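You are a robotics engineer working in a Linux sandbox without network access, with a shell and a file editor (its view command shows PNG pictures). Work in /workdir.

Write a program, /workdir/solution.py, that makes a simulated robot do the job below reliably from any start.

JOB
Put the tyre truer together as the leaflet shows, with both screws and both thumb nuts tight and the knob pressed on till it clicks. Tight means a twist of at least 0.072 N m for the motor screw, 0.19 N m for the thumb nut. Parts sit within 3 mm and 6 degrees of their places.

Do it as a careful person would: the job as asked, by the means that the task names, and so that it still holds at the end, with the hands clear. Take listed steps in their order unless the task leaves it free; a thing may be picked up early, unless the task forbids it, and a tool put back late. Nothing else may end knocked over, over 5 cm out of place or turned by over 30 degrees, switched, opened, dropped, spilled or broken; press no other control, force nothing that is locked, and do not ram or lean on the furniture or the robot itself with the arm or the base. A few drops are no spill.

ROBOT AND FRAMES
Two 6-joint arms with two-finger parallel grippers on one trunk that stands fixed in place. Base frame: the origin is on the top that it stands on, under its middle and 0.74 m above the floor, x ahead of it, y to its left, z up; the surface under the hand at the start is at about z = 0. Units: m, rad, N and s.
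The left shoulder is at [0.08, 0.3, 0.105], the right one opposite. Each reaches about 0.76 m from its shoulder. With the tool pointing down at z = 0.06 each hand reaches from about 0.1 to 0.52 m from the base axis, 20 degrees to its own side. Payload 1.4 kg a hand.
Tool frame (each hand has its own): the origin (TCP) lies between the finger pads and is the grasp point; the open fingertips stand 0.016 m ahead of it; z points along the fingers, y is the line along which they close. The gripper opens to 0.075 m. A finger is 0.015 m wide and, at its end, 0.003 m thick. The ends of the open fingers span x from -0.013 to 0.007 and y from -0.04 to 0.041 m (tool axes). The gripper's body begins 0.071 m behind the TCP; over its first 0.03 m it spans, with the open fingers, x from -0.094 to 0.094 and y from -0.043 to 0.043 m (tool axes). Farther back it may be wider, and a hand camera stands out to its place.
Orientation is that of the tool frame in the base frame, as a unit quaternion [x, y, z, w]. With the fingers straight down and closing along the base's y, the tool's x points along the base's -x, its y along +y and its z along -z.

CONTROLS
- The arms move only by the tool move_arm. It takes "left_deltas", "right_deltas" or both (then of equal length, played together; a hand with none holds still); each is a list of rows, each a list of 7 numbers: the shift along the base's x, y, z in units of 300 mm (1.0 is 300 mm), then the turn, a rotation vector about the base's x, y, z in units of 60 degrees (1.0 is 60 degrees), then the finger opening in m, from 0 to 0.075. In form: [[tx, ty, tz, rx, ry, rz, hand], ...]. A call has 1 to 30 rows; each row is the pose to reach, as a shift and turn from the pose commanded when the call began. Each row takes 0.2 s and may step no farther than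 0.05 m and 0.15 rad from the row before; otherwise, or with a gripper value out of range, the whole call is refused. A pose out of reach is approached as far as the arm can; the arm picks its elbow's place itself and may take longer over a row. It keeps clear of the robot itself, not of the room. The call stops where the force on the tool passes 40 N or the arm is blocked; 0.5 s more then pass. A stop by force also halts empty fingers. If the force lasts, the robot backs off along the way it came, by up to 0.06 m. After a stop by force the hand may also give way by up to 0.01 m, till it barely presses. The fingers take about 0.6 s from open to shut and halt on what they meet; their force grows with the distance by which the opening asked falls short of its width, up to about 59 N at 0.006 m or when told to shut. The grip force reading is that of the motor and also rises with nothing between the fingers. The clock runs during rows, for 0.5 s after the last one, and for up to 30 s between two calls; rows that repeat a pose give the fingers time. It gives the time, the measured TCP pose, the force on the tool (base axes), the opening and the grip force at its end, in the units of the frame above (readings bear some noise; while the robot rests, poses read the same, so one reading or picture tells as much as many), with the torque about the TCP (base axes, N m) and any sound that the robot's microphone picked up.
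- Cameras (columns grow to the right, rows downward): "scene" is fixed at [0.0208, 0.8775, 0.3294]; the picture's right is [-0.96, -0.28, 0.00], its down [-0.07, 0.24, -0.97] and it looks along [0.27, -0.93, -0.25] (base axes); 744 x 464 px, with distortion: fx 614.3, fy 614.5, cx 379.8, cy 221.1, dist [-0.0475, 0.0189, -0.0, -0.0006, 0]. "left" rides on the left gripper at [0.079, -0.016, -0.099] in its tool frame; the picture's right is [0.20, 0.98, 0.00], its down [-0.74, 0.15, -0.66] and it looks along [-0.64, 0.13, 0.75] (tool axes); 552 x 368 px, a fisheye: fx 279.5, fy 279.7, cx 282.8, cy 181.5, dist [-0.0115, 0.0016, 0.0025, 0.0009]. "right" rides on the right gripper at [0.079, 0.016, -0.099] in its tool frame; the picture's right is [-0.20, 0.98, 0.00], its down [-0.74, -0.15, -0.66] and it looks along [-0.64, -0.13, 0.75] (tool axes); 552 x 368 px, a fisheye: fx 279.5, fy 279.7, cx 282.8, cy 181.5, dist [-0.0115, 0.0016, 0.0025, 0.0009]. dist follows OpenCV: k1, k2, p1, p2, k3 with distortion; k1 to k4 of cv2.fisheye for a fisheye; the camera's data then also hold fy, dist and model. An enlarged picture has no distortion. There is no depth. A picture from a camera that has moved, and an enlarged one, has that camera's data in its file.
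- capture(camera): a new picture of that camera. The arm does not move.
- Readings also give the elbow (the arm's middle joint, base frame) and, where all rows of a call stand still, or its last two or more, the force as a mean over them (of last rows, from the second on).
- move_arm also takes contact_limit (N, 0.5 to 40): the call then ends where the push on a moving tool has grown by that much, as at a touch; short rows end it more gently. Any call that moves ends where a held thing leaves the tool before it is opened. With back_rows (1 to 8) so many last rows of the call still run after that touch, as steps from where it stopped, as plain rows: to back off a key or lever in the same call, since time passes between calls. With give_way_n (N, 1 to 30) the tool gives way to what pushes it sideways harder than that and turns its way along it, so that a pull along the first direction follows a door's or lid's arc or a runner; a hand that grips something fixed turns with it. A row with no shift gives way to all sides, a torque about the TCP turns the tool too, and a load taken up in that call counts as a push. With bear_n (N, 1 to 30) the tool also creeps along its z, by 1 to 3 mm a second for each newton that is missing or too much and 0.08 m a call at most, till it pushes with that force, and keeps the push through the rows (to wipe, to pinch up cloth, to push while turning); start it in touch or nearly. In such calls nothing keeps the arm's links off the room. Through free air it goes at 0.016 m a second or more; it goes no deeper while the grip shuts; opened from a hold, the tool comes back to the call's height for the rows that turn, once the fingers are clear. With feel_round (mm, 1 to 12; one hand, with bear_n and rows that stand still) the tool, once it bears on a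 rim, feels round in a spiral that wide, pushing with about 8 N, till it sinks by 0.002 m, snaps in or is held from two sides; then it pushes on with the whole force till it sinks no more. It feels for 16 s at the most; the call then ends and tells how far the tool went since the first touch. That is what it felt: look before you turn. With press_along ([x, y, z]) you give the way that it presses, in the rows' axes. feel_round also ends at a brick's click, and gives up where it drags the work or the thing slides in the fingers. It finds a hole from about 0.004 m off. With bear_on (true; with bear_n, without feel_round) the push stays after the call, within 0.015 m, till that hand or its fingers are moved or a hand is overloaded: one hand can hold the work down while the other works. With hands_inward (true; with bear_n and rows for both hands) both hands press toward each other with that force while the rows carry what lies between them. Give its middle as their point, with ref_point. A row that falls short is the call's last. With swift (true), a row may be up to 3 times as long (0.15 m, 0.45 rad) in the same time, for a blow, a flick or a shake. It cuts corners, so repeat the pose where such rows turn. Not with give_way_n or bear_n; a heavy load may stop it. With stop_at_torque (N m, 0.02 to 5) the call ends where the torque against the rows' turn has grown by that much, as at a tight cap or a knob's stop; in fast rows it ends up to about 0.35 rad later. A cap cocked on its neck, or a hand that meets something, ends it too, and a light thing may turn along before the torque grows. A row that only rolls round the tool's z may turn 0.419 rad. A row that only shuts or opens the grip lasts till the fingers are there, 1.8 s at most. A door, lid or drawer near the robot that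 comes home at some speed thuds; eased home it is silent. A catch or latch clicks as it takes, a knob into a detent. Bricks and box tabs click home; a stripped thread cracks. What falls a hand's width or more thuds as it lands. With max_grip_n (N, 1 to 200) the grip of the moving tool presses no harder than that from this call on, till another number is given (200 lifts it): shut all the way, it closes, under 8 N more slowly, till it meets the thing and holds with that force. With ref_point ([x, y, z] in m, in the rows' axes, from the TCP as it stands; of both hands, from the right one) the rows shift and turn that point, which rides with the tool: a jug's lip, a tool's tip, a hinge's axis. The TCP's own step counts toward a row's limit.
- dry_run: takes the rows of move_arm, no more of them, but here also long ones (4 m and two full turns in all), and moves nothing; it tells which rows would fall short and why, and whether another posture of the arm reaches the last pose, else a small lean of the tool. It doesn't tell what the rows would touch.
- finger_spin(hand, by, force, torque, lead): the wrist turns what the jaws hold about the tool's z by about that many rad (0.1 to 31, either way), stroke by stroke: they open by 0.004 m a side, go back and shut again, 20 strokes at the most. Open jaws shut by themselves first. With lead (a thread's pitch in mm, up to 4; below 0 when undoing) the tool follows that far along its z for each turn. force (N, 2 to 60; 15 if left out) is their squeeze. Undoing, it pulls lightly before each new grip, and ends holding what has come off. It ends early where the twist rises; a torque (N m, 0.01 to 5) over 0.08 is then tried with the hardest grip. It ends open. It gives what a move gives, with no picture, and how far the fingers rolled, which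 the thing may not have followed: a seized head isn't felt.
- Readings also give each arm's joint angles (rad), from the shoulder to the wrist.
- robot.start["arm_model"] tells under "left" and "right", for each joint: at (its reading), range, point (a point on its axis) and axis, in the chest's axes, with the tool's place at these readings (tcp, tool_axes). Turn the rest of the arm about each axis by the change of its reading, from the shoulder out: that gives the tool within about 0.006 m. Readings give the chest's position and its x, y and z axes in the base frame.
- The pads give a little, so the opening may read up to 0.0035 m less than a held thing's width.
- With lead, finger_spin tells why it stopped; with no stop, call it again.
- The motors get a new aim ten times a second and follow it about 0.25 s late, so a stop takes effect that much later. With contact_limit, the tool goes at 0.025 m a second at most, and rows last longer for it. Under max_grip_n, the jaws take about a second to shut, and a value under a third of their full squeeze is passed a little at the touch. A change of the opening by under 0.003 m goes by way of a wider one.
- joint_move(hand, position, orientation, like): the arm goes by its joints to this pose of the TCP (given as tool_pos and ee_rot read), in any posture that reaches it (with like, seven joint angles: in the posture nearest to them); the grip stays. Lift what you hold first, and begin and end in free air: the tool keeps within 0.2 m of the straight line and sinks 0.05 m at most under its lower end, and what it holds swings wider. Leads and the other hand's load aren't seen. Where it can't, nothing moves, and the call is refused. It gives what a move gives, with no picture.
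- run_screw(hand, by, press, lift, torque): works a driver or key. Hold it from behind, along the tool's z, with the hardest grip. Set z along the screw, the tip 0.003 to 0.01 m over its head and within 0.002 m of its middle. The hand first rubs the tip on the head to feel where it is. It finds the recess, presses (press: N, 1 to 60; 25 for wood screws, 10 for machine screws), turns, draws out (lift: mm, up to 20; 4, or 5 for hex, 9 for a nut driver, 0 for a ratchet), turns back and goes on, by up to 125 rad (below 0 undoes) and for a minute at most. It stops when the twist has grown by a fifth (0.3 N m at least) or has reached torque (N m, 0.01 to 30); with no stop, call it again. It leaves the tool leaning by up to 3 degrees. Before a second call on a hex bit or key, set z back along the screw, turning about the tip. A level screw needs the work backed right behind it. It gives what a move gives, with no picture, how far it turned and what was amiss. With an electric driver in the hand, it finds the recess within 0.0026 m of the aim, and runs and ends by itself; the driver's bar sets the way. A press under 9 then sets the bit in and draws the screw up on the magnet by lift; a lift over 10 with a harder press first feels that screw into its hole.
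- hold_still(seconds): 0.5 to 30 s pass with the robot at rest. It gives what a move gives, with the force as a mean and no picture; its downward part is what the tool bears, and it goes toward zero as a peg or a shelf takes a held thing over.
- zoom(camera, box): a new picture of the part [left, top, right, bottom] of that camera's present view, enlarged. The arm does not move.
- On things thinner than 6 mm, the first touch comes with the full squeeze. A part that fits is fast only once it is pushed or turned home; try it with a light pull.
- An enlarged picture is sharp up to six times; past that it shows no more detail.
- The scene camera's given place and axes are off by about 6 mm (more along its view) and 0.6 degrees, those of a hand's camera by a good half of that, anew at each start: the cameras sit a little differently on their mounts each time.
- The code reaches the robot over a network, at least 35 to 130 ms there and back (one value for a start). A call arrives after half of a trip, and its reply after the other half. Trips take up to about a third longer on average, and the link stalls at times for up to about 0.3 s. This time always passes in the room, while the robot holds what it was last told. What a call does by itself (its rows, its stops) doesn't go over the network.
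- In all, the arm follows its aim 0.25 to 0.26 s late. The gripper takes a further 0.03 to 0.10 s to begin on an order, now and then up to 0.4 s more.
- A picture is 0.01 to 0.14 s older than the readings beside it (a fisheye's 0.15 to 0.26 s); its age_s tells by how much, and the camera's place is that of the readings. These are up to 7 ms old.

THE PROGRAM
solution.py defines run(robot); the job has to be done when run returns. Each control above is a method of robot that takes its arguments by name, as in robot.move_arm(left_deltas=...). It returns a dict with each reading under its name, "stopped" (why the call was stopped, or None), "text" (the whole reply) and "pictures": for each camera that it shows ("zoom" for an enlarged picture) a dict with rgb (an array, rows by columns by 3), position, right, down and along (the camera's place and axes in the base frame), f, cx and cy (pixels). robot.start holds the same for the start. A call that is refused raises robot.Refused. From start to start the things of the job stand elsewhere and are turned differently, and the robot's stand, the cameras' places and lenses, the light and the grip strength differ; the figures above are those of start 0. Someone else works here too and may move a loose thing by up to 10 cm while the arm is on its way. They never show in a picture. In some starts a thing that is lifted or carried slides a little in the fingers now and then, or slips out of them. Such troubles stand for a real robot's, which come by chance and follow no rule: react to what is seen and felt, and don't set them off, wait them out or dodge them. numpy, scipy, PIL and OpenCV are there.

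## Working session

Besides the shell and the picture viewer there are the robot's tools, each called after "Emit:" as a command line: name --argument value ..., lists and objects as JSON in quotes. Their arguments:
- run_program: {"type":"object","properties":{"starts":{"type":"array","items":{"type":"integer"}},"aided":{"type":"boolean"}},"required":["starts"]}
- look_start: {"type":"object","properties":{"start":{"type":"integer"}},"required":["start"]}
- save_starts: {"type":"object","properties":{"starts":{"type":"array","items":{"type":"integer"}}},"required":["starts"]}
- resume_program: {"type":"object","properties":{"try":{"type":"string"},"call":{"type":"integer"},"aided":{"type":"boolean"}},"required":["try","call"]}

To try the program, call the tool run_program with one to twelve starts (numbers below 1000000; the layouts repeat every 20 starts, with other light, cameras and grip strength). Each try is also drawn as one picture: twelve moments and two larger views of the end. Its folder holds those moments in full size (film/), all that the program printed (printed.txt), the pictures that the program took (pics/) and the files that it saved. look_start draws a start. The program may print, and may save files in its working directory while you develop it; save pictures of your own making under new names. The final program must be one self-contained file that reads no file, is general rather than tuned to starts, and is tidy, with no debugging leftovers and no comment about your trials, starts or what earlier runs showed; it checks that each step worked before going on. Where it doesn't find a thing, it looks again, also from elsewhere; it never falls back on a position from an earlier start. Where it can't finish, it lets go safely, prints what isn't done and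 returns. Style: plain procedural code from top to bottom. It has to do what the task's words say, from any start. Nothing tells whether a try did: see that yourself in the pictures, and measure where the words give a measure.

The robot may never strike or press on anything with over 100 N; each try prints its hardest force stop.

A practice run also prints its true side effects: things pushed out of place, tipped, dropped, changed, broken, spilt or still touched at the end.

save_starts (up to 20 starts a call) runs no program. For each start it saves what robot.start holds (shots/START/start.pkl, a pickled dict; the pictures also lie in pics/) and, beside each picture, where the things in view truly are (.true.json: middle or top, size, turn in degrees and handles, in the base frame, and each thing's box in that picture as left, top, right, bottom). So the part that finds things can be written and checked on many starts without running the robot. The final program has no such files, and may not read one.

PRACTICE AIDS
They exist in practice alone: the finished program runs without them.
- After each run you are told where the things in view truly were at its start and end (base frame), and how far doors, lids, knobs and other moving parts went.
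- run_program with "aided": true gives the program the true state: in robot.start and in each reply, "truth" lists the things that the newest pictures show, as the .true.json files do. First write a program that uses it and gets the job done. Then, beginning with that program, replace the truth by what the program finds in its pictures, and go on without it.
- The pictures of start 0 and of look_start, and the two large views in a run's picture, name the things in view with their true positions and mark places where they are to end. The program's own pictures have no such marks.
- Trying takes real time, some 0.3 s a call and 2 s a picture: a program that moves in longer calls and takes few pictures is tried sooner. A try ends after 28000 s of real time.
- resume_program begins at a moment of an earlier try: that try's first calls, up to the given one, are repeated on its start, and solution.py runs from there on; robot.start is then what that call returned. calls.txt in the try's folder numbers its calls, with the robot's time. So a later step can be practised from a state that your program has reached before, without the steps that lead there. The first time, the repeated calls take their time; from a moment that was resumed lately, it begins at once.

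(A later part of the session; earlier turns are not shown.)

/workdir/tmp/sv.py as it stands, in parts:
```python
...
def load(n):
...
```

Emit:
run_program --starts '[74,79,81,85,89,90,91,93,96,98,102,104]'

```text
start 74: the program ran to its end; ended at 1726 s after 939 calls; force stops 0; side effects: none; picture: runs/043_start74/film.png
truly, at the start (base frame, m): truer motor middle [0.333, 0.23, 0.027], turned -101.0 degrees; wheel spindle middle [0.34, -0.14, 0.021], turned 178.0 degrees; spindle clamp middle [0.258, -0.318, 0.016], turned 84.0 degrees; abrasive block middle [0.404, -0.368, 0.025], turned 43.0 degrees; motor screw middle [0.298, 0.156, 0.014], turned -111.0 degrees; motor screw middle [0.242, 0.065, 0.014], turned 114.0 degrees; thumb nut middle [0.286, -0.257, 0.013], turned 5.0 degrees; thumb nut middle [0.115, 0.058, 0.007], turned -11.0 degrees; speed knob middle [0.416, 0.306, 0.014], turned -177.0 degrees; stubby screwdriver middle [0.339, 0.321, 0.054], turned 76.0 degrees; truer bed middle [0.328, 0.025, 0.043], turned -90.0 degrees; truer work board middle [0.32, 0.025, 0.02], turned -90.0 degrees; truer leaflet middle [0.592, 0.025, 0.133], turned -90.0 degrees
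truly, at the end (base frame, m): truer motor middle [0.362, -0.008, 0.043], turned -91.0 degrees; wheel spindle middle [0.319, 0.027, 0.048], turned -93.0 degrees; spindle clamp middle [0.324, 0.027, 0.063], turned -92.0 degrees; abrasive block middle [0.294, 0.028, 0.041], turned -92.0 degrees; motor screw middle [0.381, 0.007, 0.023], turned -133.0 degrees; thumb nut middle [0.328, 0.001, 0.08], turned 2.0 degrees; thumb nut middle [0.33, 0.053, 0.08], turned 96.0 degrees; speed knob middle [0.371, 0.082, 0.05], turned 46.0 degrees; stubby screwdriver middle [0.337, 0.321, 0.054], turned 23.0 degrees; truer work board middle [0.32, 0.025, 0.02], turned -90.0 degrees; truer bed middle [0.33, 0.027, 0.043], turned -92.0 degrees

start 79: the program ran to its end; ended at 1429 s after 762 calls; force stops 0; side effects: none; picture: runs/043_start79/film.png
truly, at the start (base frame, m): truer motor middle [0.434, 0.184, 0.027], turned -16.0 degrees; wheel spindle middle [0.412, -0.225, 0.021], turned 32.0 degrees; spindle clamp middle [0.228, -0.041, 0.016], turned 94.0 degrees; abrasive block middle [0.172, -0.213, 0.025], turned -95.0 degrees; thumb nut middle [0.335, -0.211, 0.013], turned 113.0 degrees; thumb nut middle [0.294, -0.096, 0.013], turned -178.0 degrees; speed knob middle [0.446, 0.031, 0.014], turned 171.0 degrees; stubby screwdriver middle [0.339, 0.321, 0.054], turned 76.0 degrees; truer bed middle [0.328, 0.025, 0.043], turned -90.0 degrees; truer work board middle [0.32, 0.025, 0.02], turned -90.0 degrees; truer leaflet middle [0.592, 0.025, 0.133], turned -90.0 degrees
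truly, at the end (base frame, m): truer motor middle [0.36, -0.008, 0.043], turned -89.0 degrees; wheel spindle middle [0.316, 0.025, 0.048], turned -91.0 degrees; spindle clamp middle [0.32, 0.025, 0.063], turned -91.0 degrees; abrasive block middle [0.291, 0.026, 0.041], turned -90.0 degrees; motor screw middle [0.379, 0.007, 0.023], turned -95.0 degrees; thumb nut middle [0.326, 0.052, 0.08], turned -114.0 degrees; thumb nut middle [0.326, 0.0, 0.08], turned 152.0 degrees; speed knob middle [0.366, 0.082, 0.05], turned 6.0 degrees; stubby screwdriver middle [0.337, 0.321, 0.054], turned 23.0 degrees; truer work board middle [0.32, 0.025, 0.02], turned -90.0 degrees; truer bed middle [0.327, 0.026, 0.043], turned -90.0 degrees

start 81: the program ran to its end; ended at 1566 s after 853 calls; force stops 0; side effects: none; picture: runs/043_start81/film.png
truly, at the start (base frame, m): truer motor middle [0.424, 0.092, 0.027], turned -116.0 degrees; wheel spindle middle [0.434, -0.346, 0.021], turned 173.0 degrees; spindle clamp middle [0.434, -0.229, 0.016], turned -99.0 degrees; abrasive block middle [0.218, -0.372, 0.025], turned -63.0 degrees; motor screw middle [0.26, 0.244, 0.014], turned 44.0 degrees; thumb nut middle [0.206, -0.012, 0.013], turned 77.0 degrees; thumb nut middle [0.343, -0.348, 0.013], turned 126.0 degrees; speed knob middle [0.167, -0.086, 0.014], turned -151.0 degrees; stubby screwdriver middle [0.339, 0.221, 0.054], turned 76.0 degrees; truer bed middle [0.328, -0.075, 0.043], turned -90.0 degrees; truer work board middle [0.32, -0.075, 0.02], turned -90.0 degrees; truer leaflet middle [0.592, -0.075, 0.133], turned -90.0 degrees
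truly, at the end (base frame, m): truer motor middle [0.36, -0.109, 0.043], turned -89.0 degrees; wheel spindle middle [0.316, -0.076, 0.048], turned -90.0 degrees; spindle clamp middle [0.321, -0.075, 0.063], turned -90.0 degrees; abrasive block middle [0.291, -0.075, 0.041], turned -90.0 degrees; motor screw middle [0.379, -0.133, 0.023], turned 114.0 degrees; motor screw middle [0.379, -0.093, 0.023], turned 58.0 degrees; thumb nut middle [0.326, -0.049, 0.08], turned -164.0 degrees; thumb nut middle [0.326, -0.101, 0.08], turned 19.0 degrees; speed knob middle [0.366, -0.018, 0.05], turned -118.0 degrees; stubby screwdriver middle [0.337, 0.221, 0.054], turned 23.0 degrees; truer bed middle [0.327, -0.075, 0.043], turned -90.0 degrees; truer work board middle [0.32, -0.075, 0.02], turned -90.0 degrees; red tape gun middle [0.149, 0.742, 0.029], turned 2.0 degrees

start 85: the program ran to its end; ended at 1363 s after 734 calls; force stops 0; side effects: none; picture: runs/043_start85/film.png
truly, at the start (base frame, m): truer motor middle [0.351, 0.213, 0.027], turned -170.0 degrees; wheel spindle middle [0.157, 0.045, 0.021], turned -106.0 degrees; spindle clamp middle [0.26, -0.216, 0.016], turned -117.0 degrees; abrasive block middle [0.427, -0.088, 0.025], turned -121.0 degrees; motor screw middle [0.438, 0.043, 0.014], turned -66.0 degrees; motor screw middle [0.262, 0.401, 0.014], turned 30.0 degrees; thumb nut middle [0.429, 0.19, 0.013], turned 155.0 degrees; thumb nut middle [0.167, -0.186, 0.013], turned 144.0 degrees; speed knob middle [0.406, 0.327, 0.014], turned -104.0 degrees; stubby screwdriver middle [0.339, 0.371, 0.054], turned 76.0 degrees; truer bed middle [0.328, 0.075, 0.043], turned -90.0 degrees; truer work board middle [0.32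, 0.075, 0.02], turned -90.0 degrees; truer leaflet middle [0.592, 0.075, 0.133], turned -90.0 degrees
truly, at the end (base frame, m): truer motor middle [0.358, 0.041, 0.043], turned -90.0 degrees; wheel spindle middle [0.316, 0.076, 0.048], turned -91.0 degrees; spindle clamp middle [0.32, 0.075, 0.063], turned -92.0 degrees; abrasive block middle [0.291, 0.077, 0.041], turned -92.0 degrees; motor screw middle [0.378, 0.056, 0.023], turned -144.0 degrees; motor screw middle [0.377, 0.016, 0.023], turned -11.0 degrees; thumb nut middle [0.326, 0.101, 0.08], turned 172.0 degrees; thumb nut middle [0.325, 0.049, 0.08], turned -82.0 degrees; speed knob middle [0.367, 0.131, 0.05], turned -120.0 degrees; stubby screwdriver middle [0.338, 0.371, 0.054], turned 23.0 degrees; truer work board middle [0.32, 0.075, 0.02], turned -90.0 degrees; truer bed middle [0.326, 0.075, 0.043], turned -91.0 degrees

start 89: the program ran to its end; ended at 1577 s after 844 calls; force stops 0; side effects: none; picture: runs/043_start89/film.png
truly, at the start (base frame, m): truer motor middle [0.416, 0.141, 0.027], turned 16.0 degrees; wheel spindle middle [0.17, -0.156, 0.021], turned 57.0 degrees; spindle clamp middle [0.359, -0.443, 0.016], turned 22.0 degrees; abrasive block middle [0.376, -0.363, 0.025], turned 168.0 degrees; motor screw middle [0.425, -0.067, 0.014], turned -137.0 degrees; motor screw middle [0.227, -0.024, 0.014], turned -71.0 degrees; thumb nut middle [0.192, -0.02, 0.013], turned -106.0 degrees; thumb nut middle [0.18, -0.329, 0.013], turned -86.0 degrees; speed knob middle [0.2, 0.148, 0.014], turned -17.0 degrees; stubby screwdriver middle [0.339, 0.221, 0.054], turned 76.0 degrees; truer bed middle [0.328, -0.075, 0.043], turned -90.0 degrees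; truer work board middle [0.32, -0.075, 0.02], turned -90.0 degrees; truer leaflet middle [0.592, -0.075, 0.133], turned -90.0 degrees
truly, at the end (base frame, m): truer motor middle [0.36, -0.108, 0.043], turned -89.0 degrees; wheel spindle middle [0.317, -0.074, 0.048], turned -90.0 degrees; spindle clamp middle [0.321, -0.074, 0.063], turned -90.0 degrees; abrasive block middle [0.292, -0.075, 0.041], turned -90.0 degrees; motor screw middle [0.379, -0.092, 0.023], turned -144.0 degrees; motor screw middle [0.379, -0.132, 0.023], turned 144.0 degrees; thumb nut middle [0.326, -0.049, 0.08], turned 6.0 degrees; thumb nut middle [0.326, -0.101, 0.08], turned 106.0 degrees; speed knob middle [0.366, -0.017, 0.05], turned 43.0 degrees; stubby screwdriver middle [0.337, 0.221, 0.054], turned 23.0 degrees; truer bed middle [0.327, -0.075, 0.043], turned -90.0 degrees; truer work board middle [0.32, -0.075, 0.02], turned -90.0 degrees; red tape gun middle [0.149, 0.742, 0.029], turned 2.0 degrees

start 90: the program ran to its end; ended at 1436 s after 791 calls; force stops 0; side effects: none; picture: runs/043_start90/film.png
truly, at the start (base frame, m): truer motor middle [0.421, 0.266, 0.027], turned 174.0 degrees; wheel spindle middle [0.138, -0.076, 0.016], turned 25.0 degrees; spindle clamp middle [0.274, -0.36, 0.016], turned 123.0 degrees; abrasive block middle [0.425, -0.261, 0.025], turned -147.0 degrees; motor screw middle [0.473, -0.062, 0.014], turned -179.0 degrees; motor screw middle [0.327, 0.224, 0.014], turned -11.0 degrees; thumb nut middle [0.236, -0.223, 0.013], turned -114.0 degrees; thumb nut middle [0.202, -0.157, 0.013], turned 103.0 degrees; speed knob middle [0.349, 0.178, 0.014], turned -90.0 degrees; stubby screwdriver middle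 [0.339, 0.321, 0.054], turned 76.0 degrees; truer bed middle [0.328, 0.025, 0.043], turned -90.0 degrees; truer work board middle [0.32, 0.025, 0.02], turned -90.0 degrees; truer leaflet middle [0.592, 0.025, 0.133], turned -90.0 degrees
truly, at the end (base frame, m): truer motor middle [0.362, -0.007, 0.043], turned -89.0 degrees; wheel spindle middle [0.319, 0.026, 0.048], turned -90.0 degrees; spindle clamp middle [0.323, 0.026, 0.063], turned -90.0 degrees; abrasive block middle [0.294, 0.026, 0.041], turned -90.0 degrees; motor screw middle [0.381, -0.032, 0.023], turned 163.0 degrees; motor screw middle [0.381, 0.008, 0.023], turned -30.0 degrees; thumb nut middle [0.328, 0.0, 0.08], turned -87.0 degrees; thumb nut middle [0.328, 0.052, 0.08], turned -42.0 degrees; speed knob middle [0.368, 0.083, 0.05], turned 180.0 degrees; stubby screwdriver middle [0.337, 0.321, 0.054], turned 23.0 degrees; truer work board middle [0.32, 0.025, 0.02], turned -90.0 degrees; truer bed middle [0.329, 0.026, 0.043], turned -90.0 degrees

start 91: the program ran to its end; ended at 1427 s after 779 calls; force stops 0; side effects: none; picture: runs/043_start91/film.png
truly, at the start (base frame, m): truer motor middle [0.402, 0.222, 0.027], turned -4.0 degrees; wheel spindle middle [0.383, -0.226, 0.021], turned -46.0 degrees; spindle clamp middle [0.285, -0.253, 0.016], turned -63.0 degrees; abrasive block middle [0.506, -0.254, 0.025], turned -76.0 degrees; motor screw middle [0.386, 0.269, 0.014], turned -155.0 degrees; thumb nut middle [0.395, -0.334, 0.013], turned 95.0 degrees; thumb nut middle [0.262, 0.071, 0.013], turned 165.0 degrees; speed knob middle [0.244, 0.151, 0.014], turned 46.0 degrees; stubby screwdriver middle [0.389, 0.371, 0.054], turned 76.0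 degrees; truer bed middle [0.378, 0.075, 0.043], turned -90.0 degrees; truer work board middle [0.37, 0.075, 0.02], turned -90.0 degrees; truer leaflet middle [0.647, 0.06, 0.133], turned -89.0 degrees
truly, at the end (base frame, m): truer motor middle [0.408, 0.042, 0.043], turned -90.0 degrees; wheel spindle middle [0.366, 0.075, 0.048], turned -91.0 degrees; spindle clamp middle [0.369, 0.076, 0.063], turned -91.0 degrees; abrasive block middle [0.341, 0.076, 0.041], turned -91.0 degrees; motor screw middle [0.427, 0.017, 0.023], turned 102.0 degrees; motor screw middle [0.428, 0.057, 0.023], turned 61.0 degrees; thumb nut middle [0.375, 0.05, 0.08], turned 106.0 degrees; thumb nut middle [0.376, 0.102, 0.08], turned -7.0 degrees; speed knob middle [0.416, 0.132, 0.05], turned -45.0 degrees; stubby screwdriver middle [0.388, 0.371, 0.054], turned 23.0 degrees; truer work board middle [0.37, 0.075, 0.02], turned -90.0 degrees; truer bed middle [0.376, 0.076, 0.043], turned -91.0 degrees

start 93: the program ran to its end; ended at 1608 s after 902 calls; force stops 0; side effects: none; picture: runs/043_start93/film.png
truly, at the start (base frame, m): truer motor middle [0.217, 0.25, 0.027], turned 30.0 degrees; wheel spindle middle [0.25, -0.383, 0.021], turned -92.0 degrees; spindle clamp middle [0.259, -0.245, 0.016], turned -90.0 degrees; abrasive block middle [0.324, -0.492, 0.025], turned -129.0 degrees; motor screw middle [0.464, 0.111, 0.014], turned -5.0 degrees; thumb nut middle [0.347, -0.405, 0.013], turned 49.0 degrees; thumb nut middle [0.146, 0.028, 0.009], turned -41.0 degrees; speed knob middle [0.165, -0.148, 0.014], turned 84.0 degrees; stubby screwdriver middle [0.339, 0.221, 0.054], turned 76.0 degrees; truer bed middle [0.328, -0.075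, 0.043], turned -90.0 degrees; truer work board middle [0.32, -0.075, 0.02], turned -90.0 degrees; truer leaflet middle [0.595, -0.101, 0.133], turned -91.0 degrees
truly, at the end (base frame, m): truer motor middle [0.359, -0.109, 0.043], turned -89.0 degrees; wheel spindle middle [0.316, -0.074, 0.048], turned -91.0 degrees; spindle clamp middle [0.32, -0.075, 0.063], turned -91.0 degrees; abrasive block middle [0.291, -0.074, 0.041], turned -91.0 degrees; motor screw middle [0.378, -0.133, 0.023], turned -82.0 degrees; motor screw middle [0.378, -0.093, 0.023], turned -74.0 degrees; thumb nut middle [0.326, -0.049, 0.08], turned 137.0 degrees; thumb nut middle [0.325, -0.101, 0.08], turned 140.0 degrees; speed knob middle [0.366, -0.018, 0.05], turned -110.0 degrees; stubby screwdriver middle [0.337, 0.221, 0.054], turned 23.0 degrees; truer bed middle [0.326, -0.075, 0.043], turned -91.0 degrees; truer work board middle [0.32, -0.075, 0.02], turned -90.0 degrees; red tape gun middle [0.149, 0.742, 0.029], turned 2.0 degrees

start 96: the program ran to its end; ended at 1773 s after 975 calls; force stops 0; side effects: none; picture: runs/043_start96/film.png
truly, at the start (base frame, m): truer motor middle [0.2, 0.018, 0.027], turned -78.0 degrees; wheel spindle middle [0.47, -0.225, 0.021], turned 143.0 degrees; spindle clamp middle [0.19, -0.109, 0.01], turned -87.0 degrees; abrasive block middle [0.455, -0.333, 0.025], turned 53.0 degrees; motor screw middle [0.307, 0.241, 0.014], turned -106.0 degrees; motor screw middle [0.515, -0.077, 0.014], turned -119.0 degrees; thumb nut middle [0.249, -0.319, 0.013], turned 46.0 degrees; thumb nut middle [0.28, -0.246, 0.013], turned -170.0 degrees; speed knob middle [0.45, 0.208, 0.014], turned 12.0 degrees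; stubby screwdriver middle [0.389, 0.221, 0.054], turned 76.0 degrees; truer bed middle [0.378, -0.075, 0.043], turned -90.0 degrees; truer work board middle [0.37, -0.075, 0.02], turned -90.0 degrees; truer leaflet middle [0.642, -0.075, 0.133], turned -90.0 degrees
truly, at the end (base frame, m): truer motor middle [0.41, -0.11, 0.043], turned -88.0 degrees; wheel spindle middle [0.366, -0.077, 0.048], turned 90.0 degrees; spindle clamp middle [0.371, -0.077, 0.063], turned -90.0 degrees; abrasive block middle [0.342, -0.077, 0.041], turned -90.0 degrees; motor screw middle [0.429, -0.135, 0.023], turned 102.0 degrees; motor screw middle [0.429, -0.095, 0.023], turned -106.0 degrees; thumb nut middle [0.376, -0.051, 0.08], turned 26.0 degrees; thumb nut middle [0.376, -0.103, 0.08], turned 85.0 degrees; speed knob middle [0.416, -0.02, 0.05], turned 162.0 degrees; stubby screwdriver middle [0.387, 0.221, 0.054], turned 23.0 degrees; truer bed middle [0.377, -0.077, 0.043], turned -90.0 degrees; truer work board middle [0.37, -0.075, 0.02], turned -90.0 degrees; red tape gun middle [0.199, 0.742, 0.029], turned 2.0 degrees

start 98: the program ran to its end; ended at 1344 s after 745 calls; force stops 0; side effects: none; picture: runs/043_start98/film.png
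truly, at the start (base frame, m): truer motor middle [0.222, 0.086, 0.027], turned -5.0 degrees; wheel spindle middle [0.367, -0.393, 0.021], turned 22.0 degrees; spindle clamp middle [0.218, -0.176, 0.013], turned -160.0 degrees; abrasive block middle [0.275, -0.327, 0.025], turned 96.0 degrees; motor screw middle [0.352, 0.086, 0.014], turned -12.0 degrees; motor screw middle [0.198, -0.053, 0.008], turned -1.0 degrees; thumb nut middle [0.365, 0.13, 0.013], turned -162.0 degrees; thumb nut middle [0.242, -0.245, 0.013], turned 178.0 degrees; speed knob middle [0.267, 0.157, 0.014], turned 57.0 degrees; stubby screwdriver middle [0.388, 0.271, 0.054], turned 64.0 degrees; truer bed middle [0.378, -0.025, 0.043], turned -90.0 degrees; truer work board middle [0.37, -0.025, 0.02], turned -90.0 degrees; truer leaflet middle [0.642, -0.025, 0.133], turned -90.0 degrees
truly, at the end (base frame, m): truer motor middle [0.41, -0.058, 0.043], turned -88.0 degrees; wheel spindle middle [0.366, -0.025, 0.048], turned 90.0 degrees; spindle clamp middle [0.37, -0.025, 0.063], turned -89.0 degrees; abrasive block middle [0.341, -0.025, 0.041], turned -90.0 degrees; motor screw middle [0.428, -0.042, 0.023], turned 74.0 degrees; thumb nut middle [0.375, 0.002, 0.08], turned 153.0 degrees; thumb nut middle [0.375, -0.05, 0.08], turned 165.0 degrees; speed knob middle [0.415, 0.033, 0.05], turned 133.0 degrees; stubby screwdriver middle [0.387, 0.272, 0.054], turned 24.0 degrees; red tape gun middle [0.199, 0.792, 0.029], turned 2.0 degrees; truer work board middle [0.37, -0.025, 0.02], turned -90.0 degrees

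start 102: the program ran to its end; ended at 844 s after 514 calls; force stops 0; side effects: none; picture: runs/043_start102/film.png
truly, at the start (base frame, m): truer motor middle [0.459, 0.155, 0.027], turned 45.0 degrees; wheel spindle middle [0.488, -0.146, 0.021], turned -88.0 degrees; spindle clamp middle [0.229, -0.284, 0.016], turned 153.0 degrees; abrasive block middle [0.188, -0.138, 0.024], turned -152.0 degrees; motor screw middle [0.511, 0.081, 0.014], turned 45.0 degrees; motor screw middle [0.273, -0.063, 0.014], turned 131.0 degrees; thumb nut middle [0.256, 0.077, 0.013], turned -94.0 degrees; thumb nut middle [0.425, -0.424, 0.013], turned 68.0 degrees; speed knob middle [0.283, 0.258, 0.014], turned -144.0 degrees; stubby screwdriver middle [0.389, 0.271, 0.054], turned 76.0 degrees; truer bed middle [0.378, -0.025, 0.043], turned -90.0 degrees; truer work board middle [0.37, -0.025, 0.02], turned -90.0 degrees; truer leaflet middle [0.645, 0.002, 0.133], turned -90.0 degrees
truly, at the end (base frame, m): truer motor middle [0.41, -0.058, 0.043], turned -89.0 degrees; wheel spindle middle [0.484, -0.146, 0.021], turned -88.0 degrees; spindle clamp middle [0.229, -0.284, 0.016], turned 153.0 degrees; abrasive block middle [0.188, -0.138, 0.024], turned -152.0 degrees; motor screw middle [0.476, 0.014, 0.009], turned 13.0 degrees; motor screw middle [0.429, -0.043, 0.023], turned 82.0 degrees; thumb nut middle [0.256, 0.077, 0.013], turned -94.0 degrees; thumb nut middle [0.425, -0.424, 0.013], turned 68.0 degrees; speed knob middle [0.417, 0.032, 0.05], turned 6.0 degrees; stubby screwdriver middle [0.388, 0.271, 0.054], turned 53.0 degrees; red tape gun middle [0.199, 0.792, 0.029], turned 2.0 degrees; truer bed middle [0.377, -0.025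, 0.043], turned -90.0 degrees; truer work board middle [0.37, -0.025, 0.02], turned -90.0 degrees
Not done: screw, spindle, clamp, nut, nut, block (no hand can bring the screw to its place).

start 104: the program ran to its end; ended at 1556 s after 842 calls; force stops 0; side effects: none; picture: runs/043_start104/film.png
truly, at the start (base frame, m): truer motor middle [0.449, 0.046, 0.027], turned -132.0 degrees; wheel spindle middle [0.433, -0.27, 0.021], turned -117.0 degrees; spindle clamp middle [0.233, -0.396, 0.016], turned -137.0 degrees; abrasive block middle [0.462, -0.471, 0.025], turned 71.0 degrees; motor screw middle [0.247, 0.058, 0.014], turned 121.0 degrees; motor screw middle [0.345, 0.048, 0.014], turned 99.0 degrees; thumb nut middle [0.375, -0.004, 0.013], turned -27.0 degrees; thumb nut middle [0.354, -0.262, 0.013], turned 125.0 degrees; speed knob middle [0.377, 0.044, 0.014], turned 76.0 degrees; stubby screwdriver middle [0.389, 0.171, 0.054], turned 76.0 degrees; truer bed middle [0.378, -0.125, 0.043], turned -90.0 degrees; truer work board middle [0.37, -0.125, 0.02], turned -90.0 degrees; truer leaflet middle [0.642, -0.125, 0.133], turned -90.0 degrees; red tape gun middle [0.199, 0.692, 0.029], turned 2.0 degrees
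truly, at the end (base frame, m): truer motor middle [0.41, -0.159, 0.043], turned -88.0 degrees; wheel spindle middle [0.366, -0.125, 0.048], turned -89.0 degrees; spindle clamp middle [0.37, -0.126, 0.063], turned -89.0 degrees; abrasive block middle [0.341, -0.126, 0.041], turned -90.0 degrees; motor screw middle [0.429, -0.143, 0.023], turned 61.0 degrees; motor screw middle [0.429, -0.183, 0.023], turned 167.0 degrees; thumb nut middle [0.376, -0.1, 0.08], turned 108.0 degrees; thumb nut middle [0.376, -0.152, 0.08], turned 20.0 degrees; speed knob middle [0.415, -0.068, 0.05], turned 77.0 degrees; stubby screwdriver middle [0.388, 0.171, 0.054], turned 23.0 degrees; truer bed middle [0.377, -0.126, 0.043], turned -89.0 degrees; truer work board middle [0.37, -0.125, 0.02], turned -90.0 degrees; red tape gun middle [0.199, 0.692, 0.029], turned 2.0 degrees
```

```bash
cd /workdir; ls runs/043_start102 runs/043_start102/film | head -40; ls runs/043_start102/pics | wc -l; for s in runs/043_*; do echo $s $(cat $s/printed.txt | wc -l); done; sed -n 1,5p runs/043_start102/calls.txt | cut -c1-250
```

```text
runs/043_start102:
calls.txt
film
film.png
pics
printed.txt
solution.py

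runs/043_start102/film:
00_0s.png
01_27s.png
02_67s.png
03_101s.png
04_151s.png
05_190s.png
06_273s.png
07_345s.png
08_485s.png
09_599s.png
10_786s.png
11_844s.png
494
runs/043_start102 1
runs/043_start104 0
runs/043_start74 0
runs/043_start79 0
runs/043_start81 0
runs/043_start85 0
runs/043_start89 0
runs/043_start90 0
runs/043_start91 0
runs/043_start93 0
runs/043_start96 0
runs/043_start98 0
1 1.4 s move_arm
2 2.7 s move_arm
3 4.7 s move_arm
4 4.7 s zoom
5 4.9 s zoom
```

View /workdir/runs/043_start102/film.png

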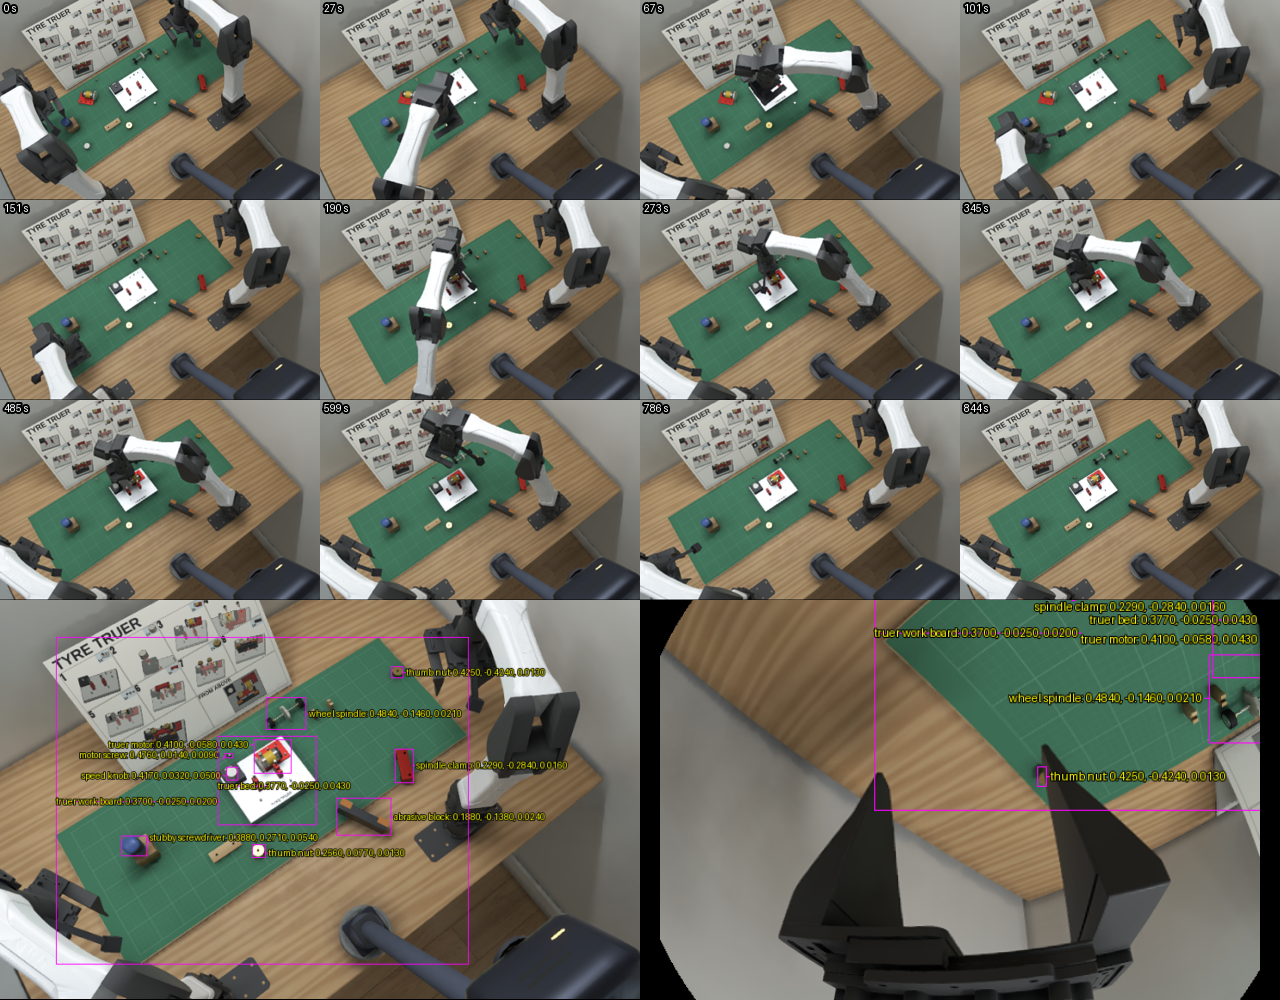

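```bash
cd /workdir; awk '$2>540 && $2<700' runs/043_start102/calls.txt | tr '\n' ';' | cut -c1-3000; echo; ls runs/043_start102/pics | grep png | tr '\n' ' ' | cut -c1-4500; ls runs/043_start102/pics | head -4; cat runs/043_start102/pics/$(ls runs/043_start102/pics | grep json | sed -n 150p)
```

```text
327 541.3 s move_arm;328 541.3 s zoom;329 542.3 s move_arm;330 542.4 s zoom;331 544.0 s move_arm;332 544.0 s zoom;333 550.7 s move_arm;334 553.1 s move_arm;335 553.1 s zoom;336 554.9 s move_arm;337 555.0 s zoom;338 557.0 s move_arm;339 557.1 s zoom;340 559.1 s move_arm;341 559.1 s zoom;342 562.0 s move_arm;343 562.0 s zoom;344 564.5 s move_arm;345 564.5 s zoom;346 567.4 s move_arm;347 569.7 s move_arm;348 569.8 s zoom;349 571.6 s move_arm;350 571.7 s zoom;351 574.7 s move_arm;352 574.8 s zoom;353 576.2 s move_arm;354 576.2 s zoom;355 578.0 s move_arm;356 578.1 s zoom;357 584.7 s move_arm;358 587.1 s move_arm;359 587.2 s zoom;360 588.8 s move_arm;361 588.8 s zoom;362 590.9 s move_arm;363 590.9 s zoom;364 593.1 s move_arm;365 593.2 s zoom;366 596.0 s move_arm;367 596.0 s zoom;368 598.7 s move_arm;369 598.7 s zoom;370 601.8 s move_arm;371 617.8 s move_arm;372 617.9 s zoom;373 619.7 s move_arm;374 619.8 s zoom;375 622.6 s move_arm;376 622.6 s zoom;377 623.7 s move_arm;378 623.7 s zoom;379 625.3 s move_arm;380 625.4 s zoom;381 632.0 s move_arm;382 634.4 s move_arm;383 634.4 s zoom;384 636.2 s move_arm;385 636.3 s zoom;386 638.3 s move_arm;387 638.4 s zoom;388 640.4 s move_arm;389 640.5 s zoom;390 643.3 s move_arm;391 643.3 s zoom;392 645.8 s move_arm;393 645.8 s zoom;394 648.7 s move_arm;395 651.0 s move_arm;396 651.1 s zoom;397 652.9 s move_arm;398 653.0 s zoom;399 656.0 s move_arm;400 656.1 s zoom;401 657.5 s move_arm;402 657.6 s zoom;403 659.4 s move_arm;404 659.5 s zoom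;405 666.1 s move_arm;406 668.5 s move_arm;407 668.5 s zoom;408 670.1 s move_arm;409 670.2 s zoom;410 672.0 s move_arm;411 672.1 s zoom;412 674.3 s move_arm;413 674.4 s zoom;414 677.2 s move_arm;415 677.2 s zoom;416 679.9 s move_arm;417 679.9 s zoom;418 682.9 s move_arm;419 698.1 s move_arm;420 698.1 s zoom;421 699.9 s move_arm;

000_left.png 000_right.png 000_scene.png 004_zoom.png 005_zoom.png 008_zoom.png 010_zoom.png 012_zoom.png 013_zoom.png 016_zoom.png 020_zoom.png 022_zoom.png 023_zoom.png 026_zoom.png 028_zoom.png 030_zoom.png 032_zoom.png 034_zoom.png 038_zoom.png 039_zoom.png 041_zoom.png 044_zoom.png 046_zoom.png 047_zoom.png 049_zoom.png 053_zoom.png 055_zoom.png 056_zoom.png 059_zoom.png 061_zoom.png 064_zoom.png 065_zoom.png 067_zoom.png 072_zoom.png 073_zoom.png 075_zoom.png 078_zoom.png 079_zoom.png 081_zoom.png 082_zoom.png 085_zoom.png 086_zoom.png 090_zoom.png 091_zoom.png 093_zoom.png 096_zoom.png 097_zoom.png 098_zoom.png 100_zoom.png 101_zoom.png 103_zoom.png 104_zoom.png 111_zoom.png 112_zoom.png 116_zoom.png 117_zoom.png 119_zoom.png 121_zoom.png 122_zoom.png 125_zoom.png 126_zoom.png 128_zoom.png 129_zoom.png 132_zoom.png 133_zoom.png 135_zoom.png 137_zoom.png 145_zoom.png 146_zoom.png 148_zoom.png 150_zoom.png 151_zoom.png 154_zoom.png 155_zoom.png 157_zoom.png 158_zoom.png 160_zoom.png 161_zoom.png 164_zoom.png 166_zoom.png 168_zoom.png 169_zoom.png 170_zoom.png 172_zoom.png 173_zoom.png 176_zoom.png 177_zoom.png 183_zoom.png 184_zoom.png 188_zoom.png 189_zoom.png 191_zoom.png 193_zoom.png 194_zoom.png 196_zoom.png 197_zoom.png 200_zoom.png 201_zoom.png 203_zoom.png 205_zoom.png 207_zoom.png 208_zoom.png 209_zoom.png 211_zoom.png 212_zoom.png 215_zoom.png 216_zoom.png 222_zoom.png 223_zoom.png 226_zoom.png 228_zoom.png 230_zoom.png 231_zoom.png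 233_zoom.png 235_zoom.png 240_zoom.png 241_zoom.png 246_zoom.png 247_zoom.png 251_zoom.png 252_zoom.png 257_zoom.png 258_zoom.png 263_zoom.png 264_zoom.png 268_zoom.png 269_zoom.png 274_zoom.png 275_zoom.png 279_zoom.png 280_zoom.png 282_zoom.png 287_zoom.png 288_zoom.png 292_zoom.png 293_zoom.png 298_zoom.png 299_zoom.png 303_zoom.png 304_zoom.png 309_zoom.png 310_zoom.png 314_zoom.png 315_zoom.png 320_zoom.png 321_zoom.png 325_zoom.png 326_zoom.png 329_zoom.png 333_zoom.png 334_zoom.png 339_zoom.png 340_zoom.png 344_zoom.png 345_zoom.png 350_zoom.png 351_zoom.png 360_zoom.png 361_zoom.png 365_zoom.png 368_zoom.png 370_zoom.png 372_zoom.png 374_zoom.png 377_zoom.png 379_zoom.png 381_zoom.png 383_zoom.png 385_zoom.png 387_zoom.png 391_zoom.png 393_zoom.png 395_zoom.png 397_zoom.png 399_zoom.png 402_zoom.png 404_zoom.png 406_zoom.png 408_zoom.png 410_zoom.png 413_zoom.png 416_zoom.png 418_zoom.png 420_zoom.png 422_zoom.png 424_zoom.png 428_zoom.png 430_zoom.png 432_zoom.png 434_zoom.png 436_zoom.png 438_zoom.png 441_zoom.png 443_zoom.png 445_zoom.png 447_zoom.png 449_zoom.png 453_zoom.png 455_zoom.png 457_zoom.png 459_zoom.png 461_zoom.png 463_zoom.png 466_zoom.png 468_zoom.png 471_zoom.png 473_zoom.png 475_zoom.png 478_zoom.png 480_zoom.png 482_zoom.png 484_zoom.png 486_zoom.png 488_zoom.png 491_zoom.png 493_zoom.png 495_zoom.png 497_zoom.png 499_zoom.png 503_zoom.png 505_zoom.png 507_zoom.png 509_zoom.png 511_zoom.png 513_zoom.png 516_zoom.png 518_zoom.png 520_zoom.png 522_zoom.png 525_zoom.png 528_zoom.png 530_zoom.png 532_zoom.png 534_zoom.png 536_zoom.png 538_zoom.png 541_zoom.png 543_zoom.png 545_zoom.png 547_zoom.png 549_zoom.png 553_zoom.png 555_zoom.png 557_zoom.png 559_zoom.png 561_zoom.png 563_zoom.png 
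000_left.json
000_left.png
000_right.json
000_right.png
{"position": [0.4105, -0.1372, 0.1339], "right": [-0.954, 0.2958, 0.0489], "down": [0.2363, 0.6417, 0.7296], "along": [0.1845, 0.7076, -0.6822], "f": 278.5, "cx": 275.8, "cy": 277.5, "age_s": 0.22}
```

```bash
cd /workdir; awk '$2>440 && $2<545' runs/043_start102/calls.txt | tr '\n' ';' | cut -c1-3000; echo; cat > tmp/mont2.py <<'EOF'
import sys,cv2,numpy as np,glob,os
run=sys.argv[1]; ids=eval(sys.argv[2]); n=int(sys.argv[3]) if len(sys.argv)>3 else 4; sz=1500//n
ims=[]
for i in ids:
    p=f'/workdir/runs/{run}/pics/{i:03d}_zoom.png'
    if not os.path.exists(p): continue
    im=cv2.resize(cv2.imread(p),(sz,sz),interpolation=cv2.INTER_AREA); cv2.putText(im,str(i),(5,25),0,0.8,(0,255,255),2); ims.append(im)
while len(ims)%n: ims.append(ims[0]*0)
cv2.imwrite('/workdir/tmp/a.png',np.vstack([np.hstack(ims[i:i+n]) for i in range(0,len(ims),n)]))
EOF
python tmp/mont2.py 043_start102 'range(318,366)' 4
```

```text
281 441.2 s move_arm;282 441.3 s zoom;283 441.4 s zoom;284 449.1 s move_arm;285 450.2 s move_arm;286 455.4 s move_arm;287 455.4 s zoom;288 455.5 s zoom;289 458.4 s move_arm;290 458.5 s zoom;291 465.7 s move_arm;292 466.9 s move_arm;293 472.0 s move_arm;294 472.1 s zoom;295 472.2 s zoom;296 479.1 s move_arm;297 480.2 s move_arm;298 485.4 s move_arm;299 485.5 s zoom;300 485.6 s zoom;301 493.3 s move_arm;302 494.4 s move_arm;303 499.6 s move_arm;304 499.6 s zoom;305 499.8 s zoom;306 505.6 s move_arm;307 506.8 s move_arm;308 511.1 s move_arm;309 511.2 s zoom;310 511.3 s zoom;311 512.6 s move_arm;312 513.4 s move_arm;313 514.1 s move_arm;314 514.9 s move_arm;315 515.7 s move_arm;316 516.7 s move_arm;317 521.1 s move_arm;318 526.4 s move_arm;319 526.4 s zoom;320 526.5 s zoom;321 528.0 s move_arm;322 532.9 s move_arm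;323 536.5 s move_arm;324 536.6 s zoom;325 538.4 s move_arm;326 538.5 s zoom;327 541.3 s move_arm;328 541.3 s zoom;329 542.3 s move_arm;330 542.4 s zoom;331 544.0 s move_arm;332 544.0 s zoom;
```

View /workdir/tmp/a.png

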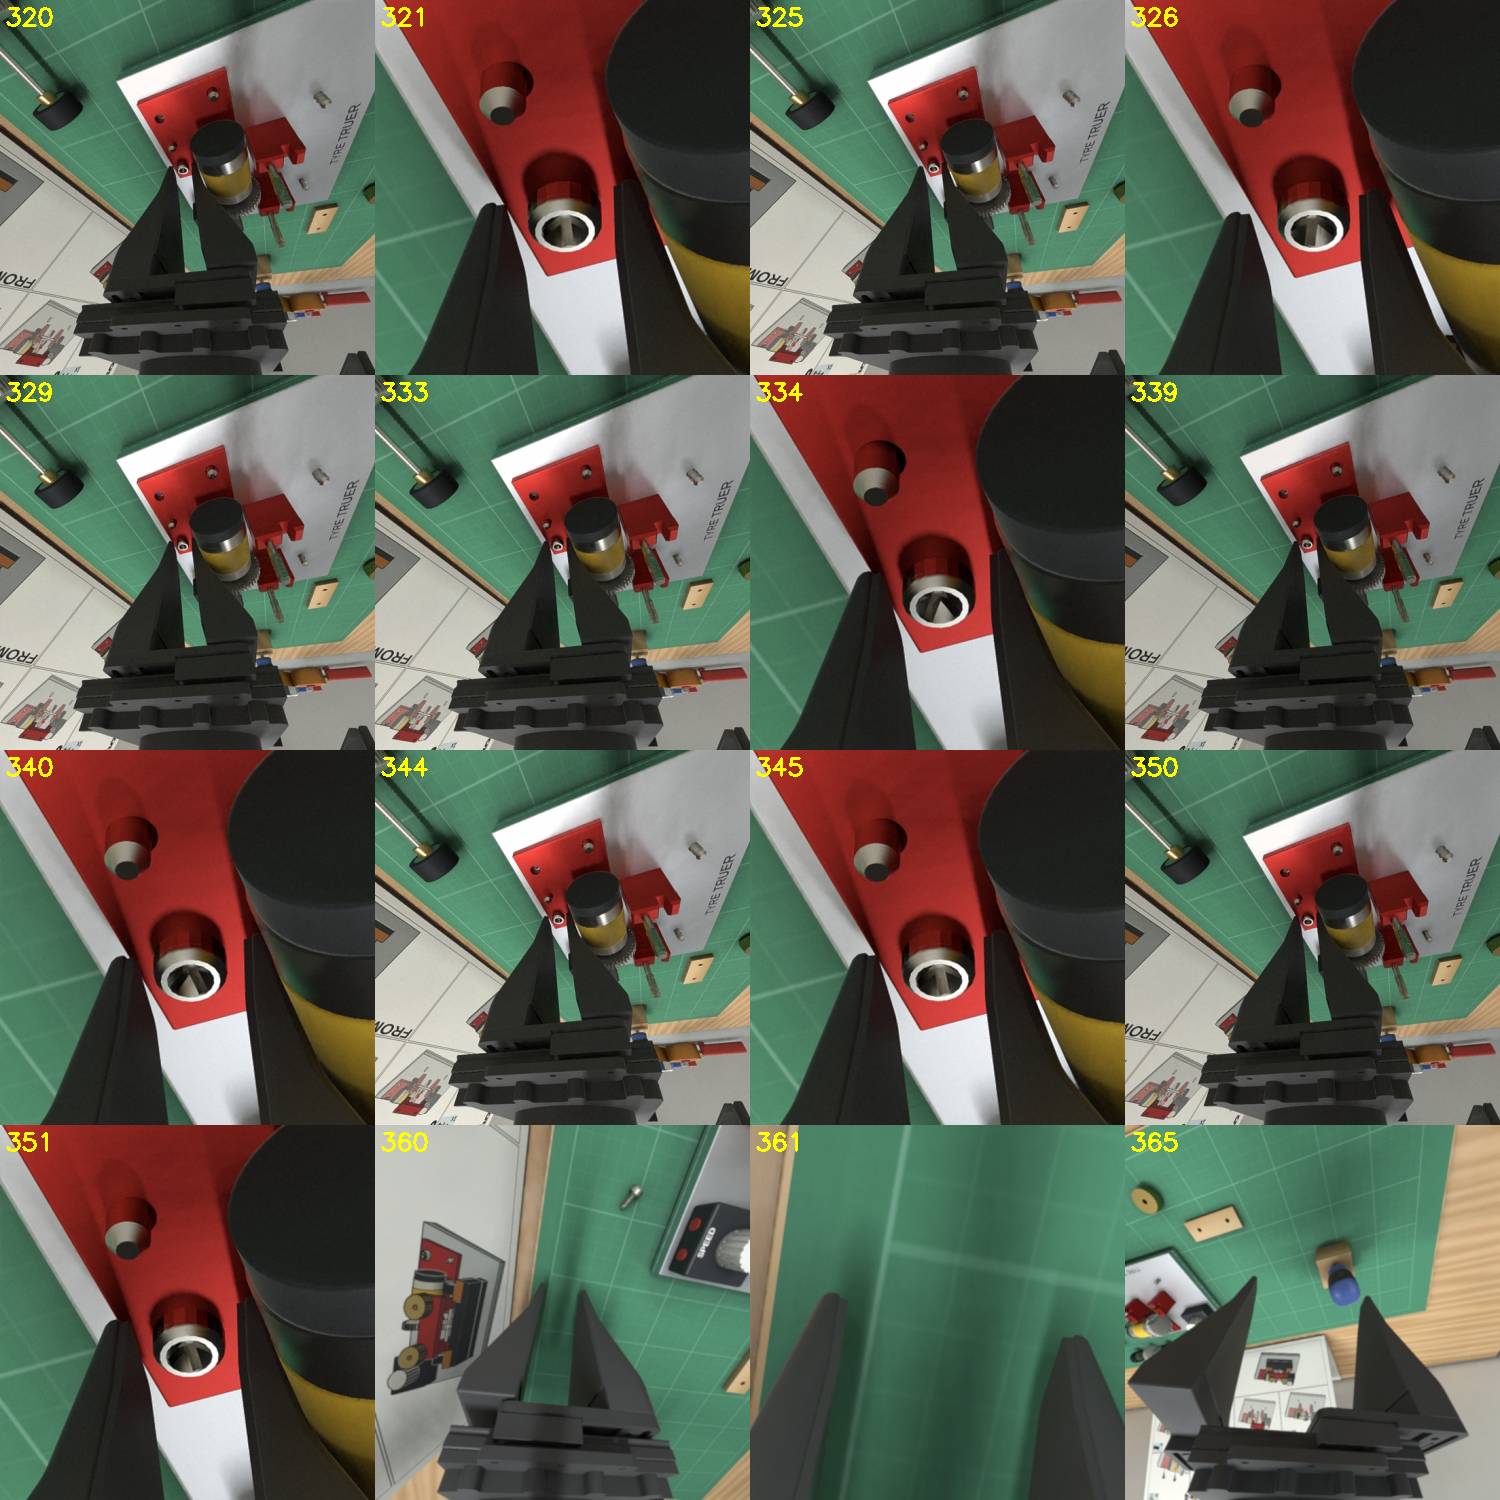

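```bash
cd /workdir; python - <<'EOF'
import glob,json,cv2,numpy as np,os
ims=[]
for p in sorted(glob.glob('runs/043_start102/pics/*_zoom.json')):
    j=json.load(open(p)); R=np.array([j['right'],j['down'],j['along']]); 
    if j['f']>400: continue
    uv=[]
    for P in ([0.511,0.081,0.014],[0.476,0.014,0.009]):
        c=R@(np.array(P)-j['position']); uv.append(c[:2]/c[2]*j['f']+[j['cx'],j['cy']] if c[2]>0.03 else np.array([-1,-1]))
    i=int(os.path.basename(p)[:3])
    if i<366 and all(20<u[0]<530 and 20<u[1]<400 for u in uv[:1]) or i<366 and all(20<u[0]<530 and 20<u[1]<330 for u in uv[1:]):
        ims.append(i)
print(ims)
EOF
```

```text
[4, 8, 20, 22, 26, 30, 34, 38, 53, 55, 59, 64, 67, 90, 93, 96, 97, 100, 103, 111, 116, 119, 121, 125, 128, 160, 164, 166, 168, 169, 172, 176, 183, 200, 203, 205, 207, 208, 211, 215, 222, 226, 228, 230, 233, 235, 240, 246, 251, 257, 263, 268, 274, 279, 282, 287, 292, 298, 303, 309, 314, 320, 325, 329, 333, 339, 344, 350, 360, 365]
```

```bash
cd /workdir; python tmp/mont2.py 043_start102 '[20,22,64,67,96,111,128,160,164,176,183,200,215,222,226,228]' 4
```

```text
(no output)
```

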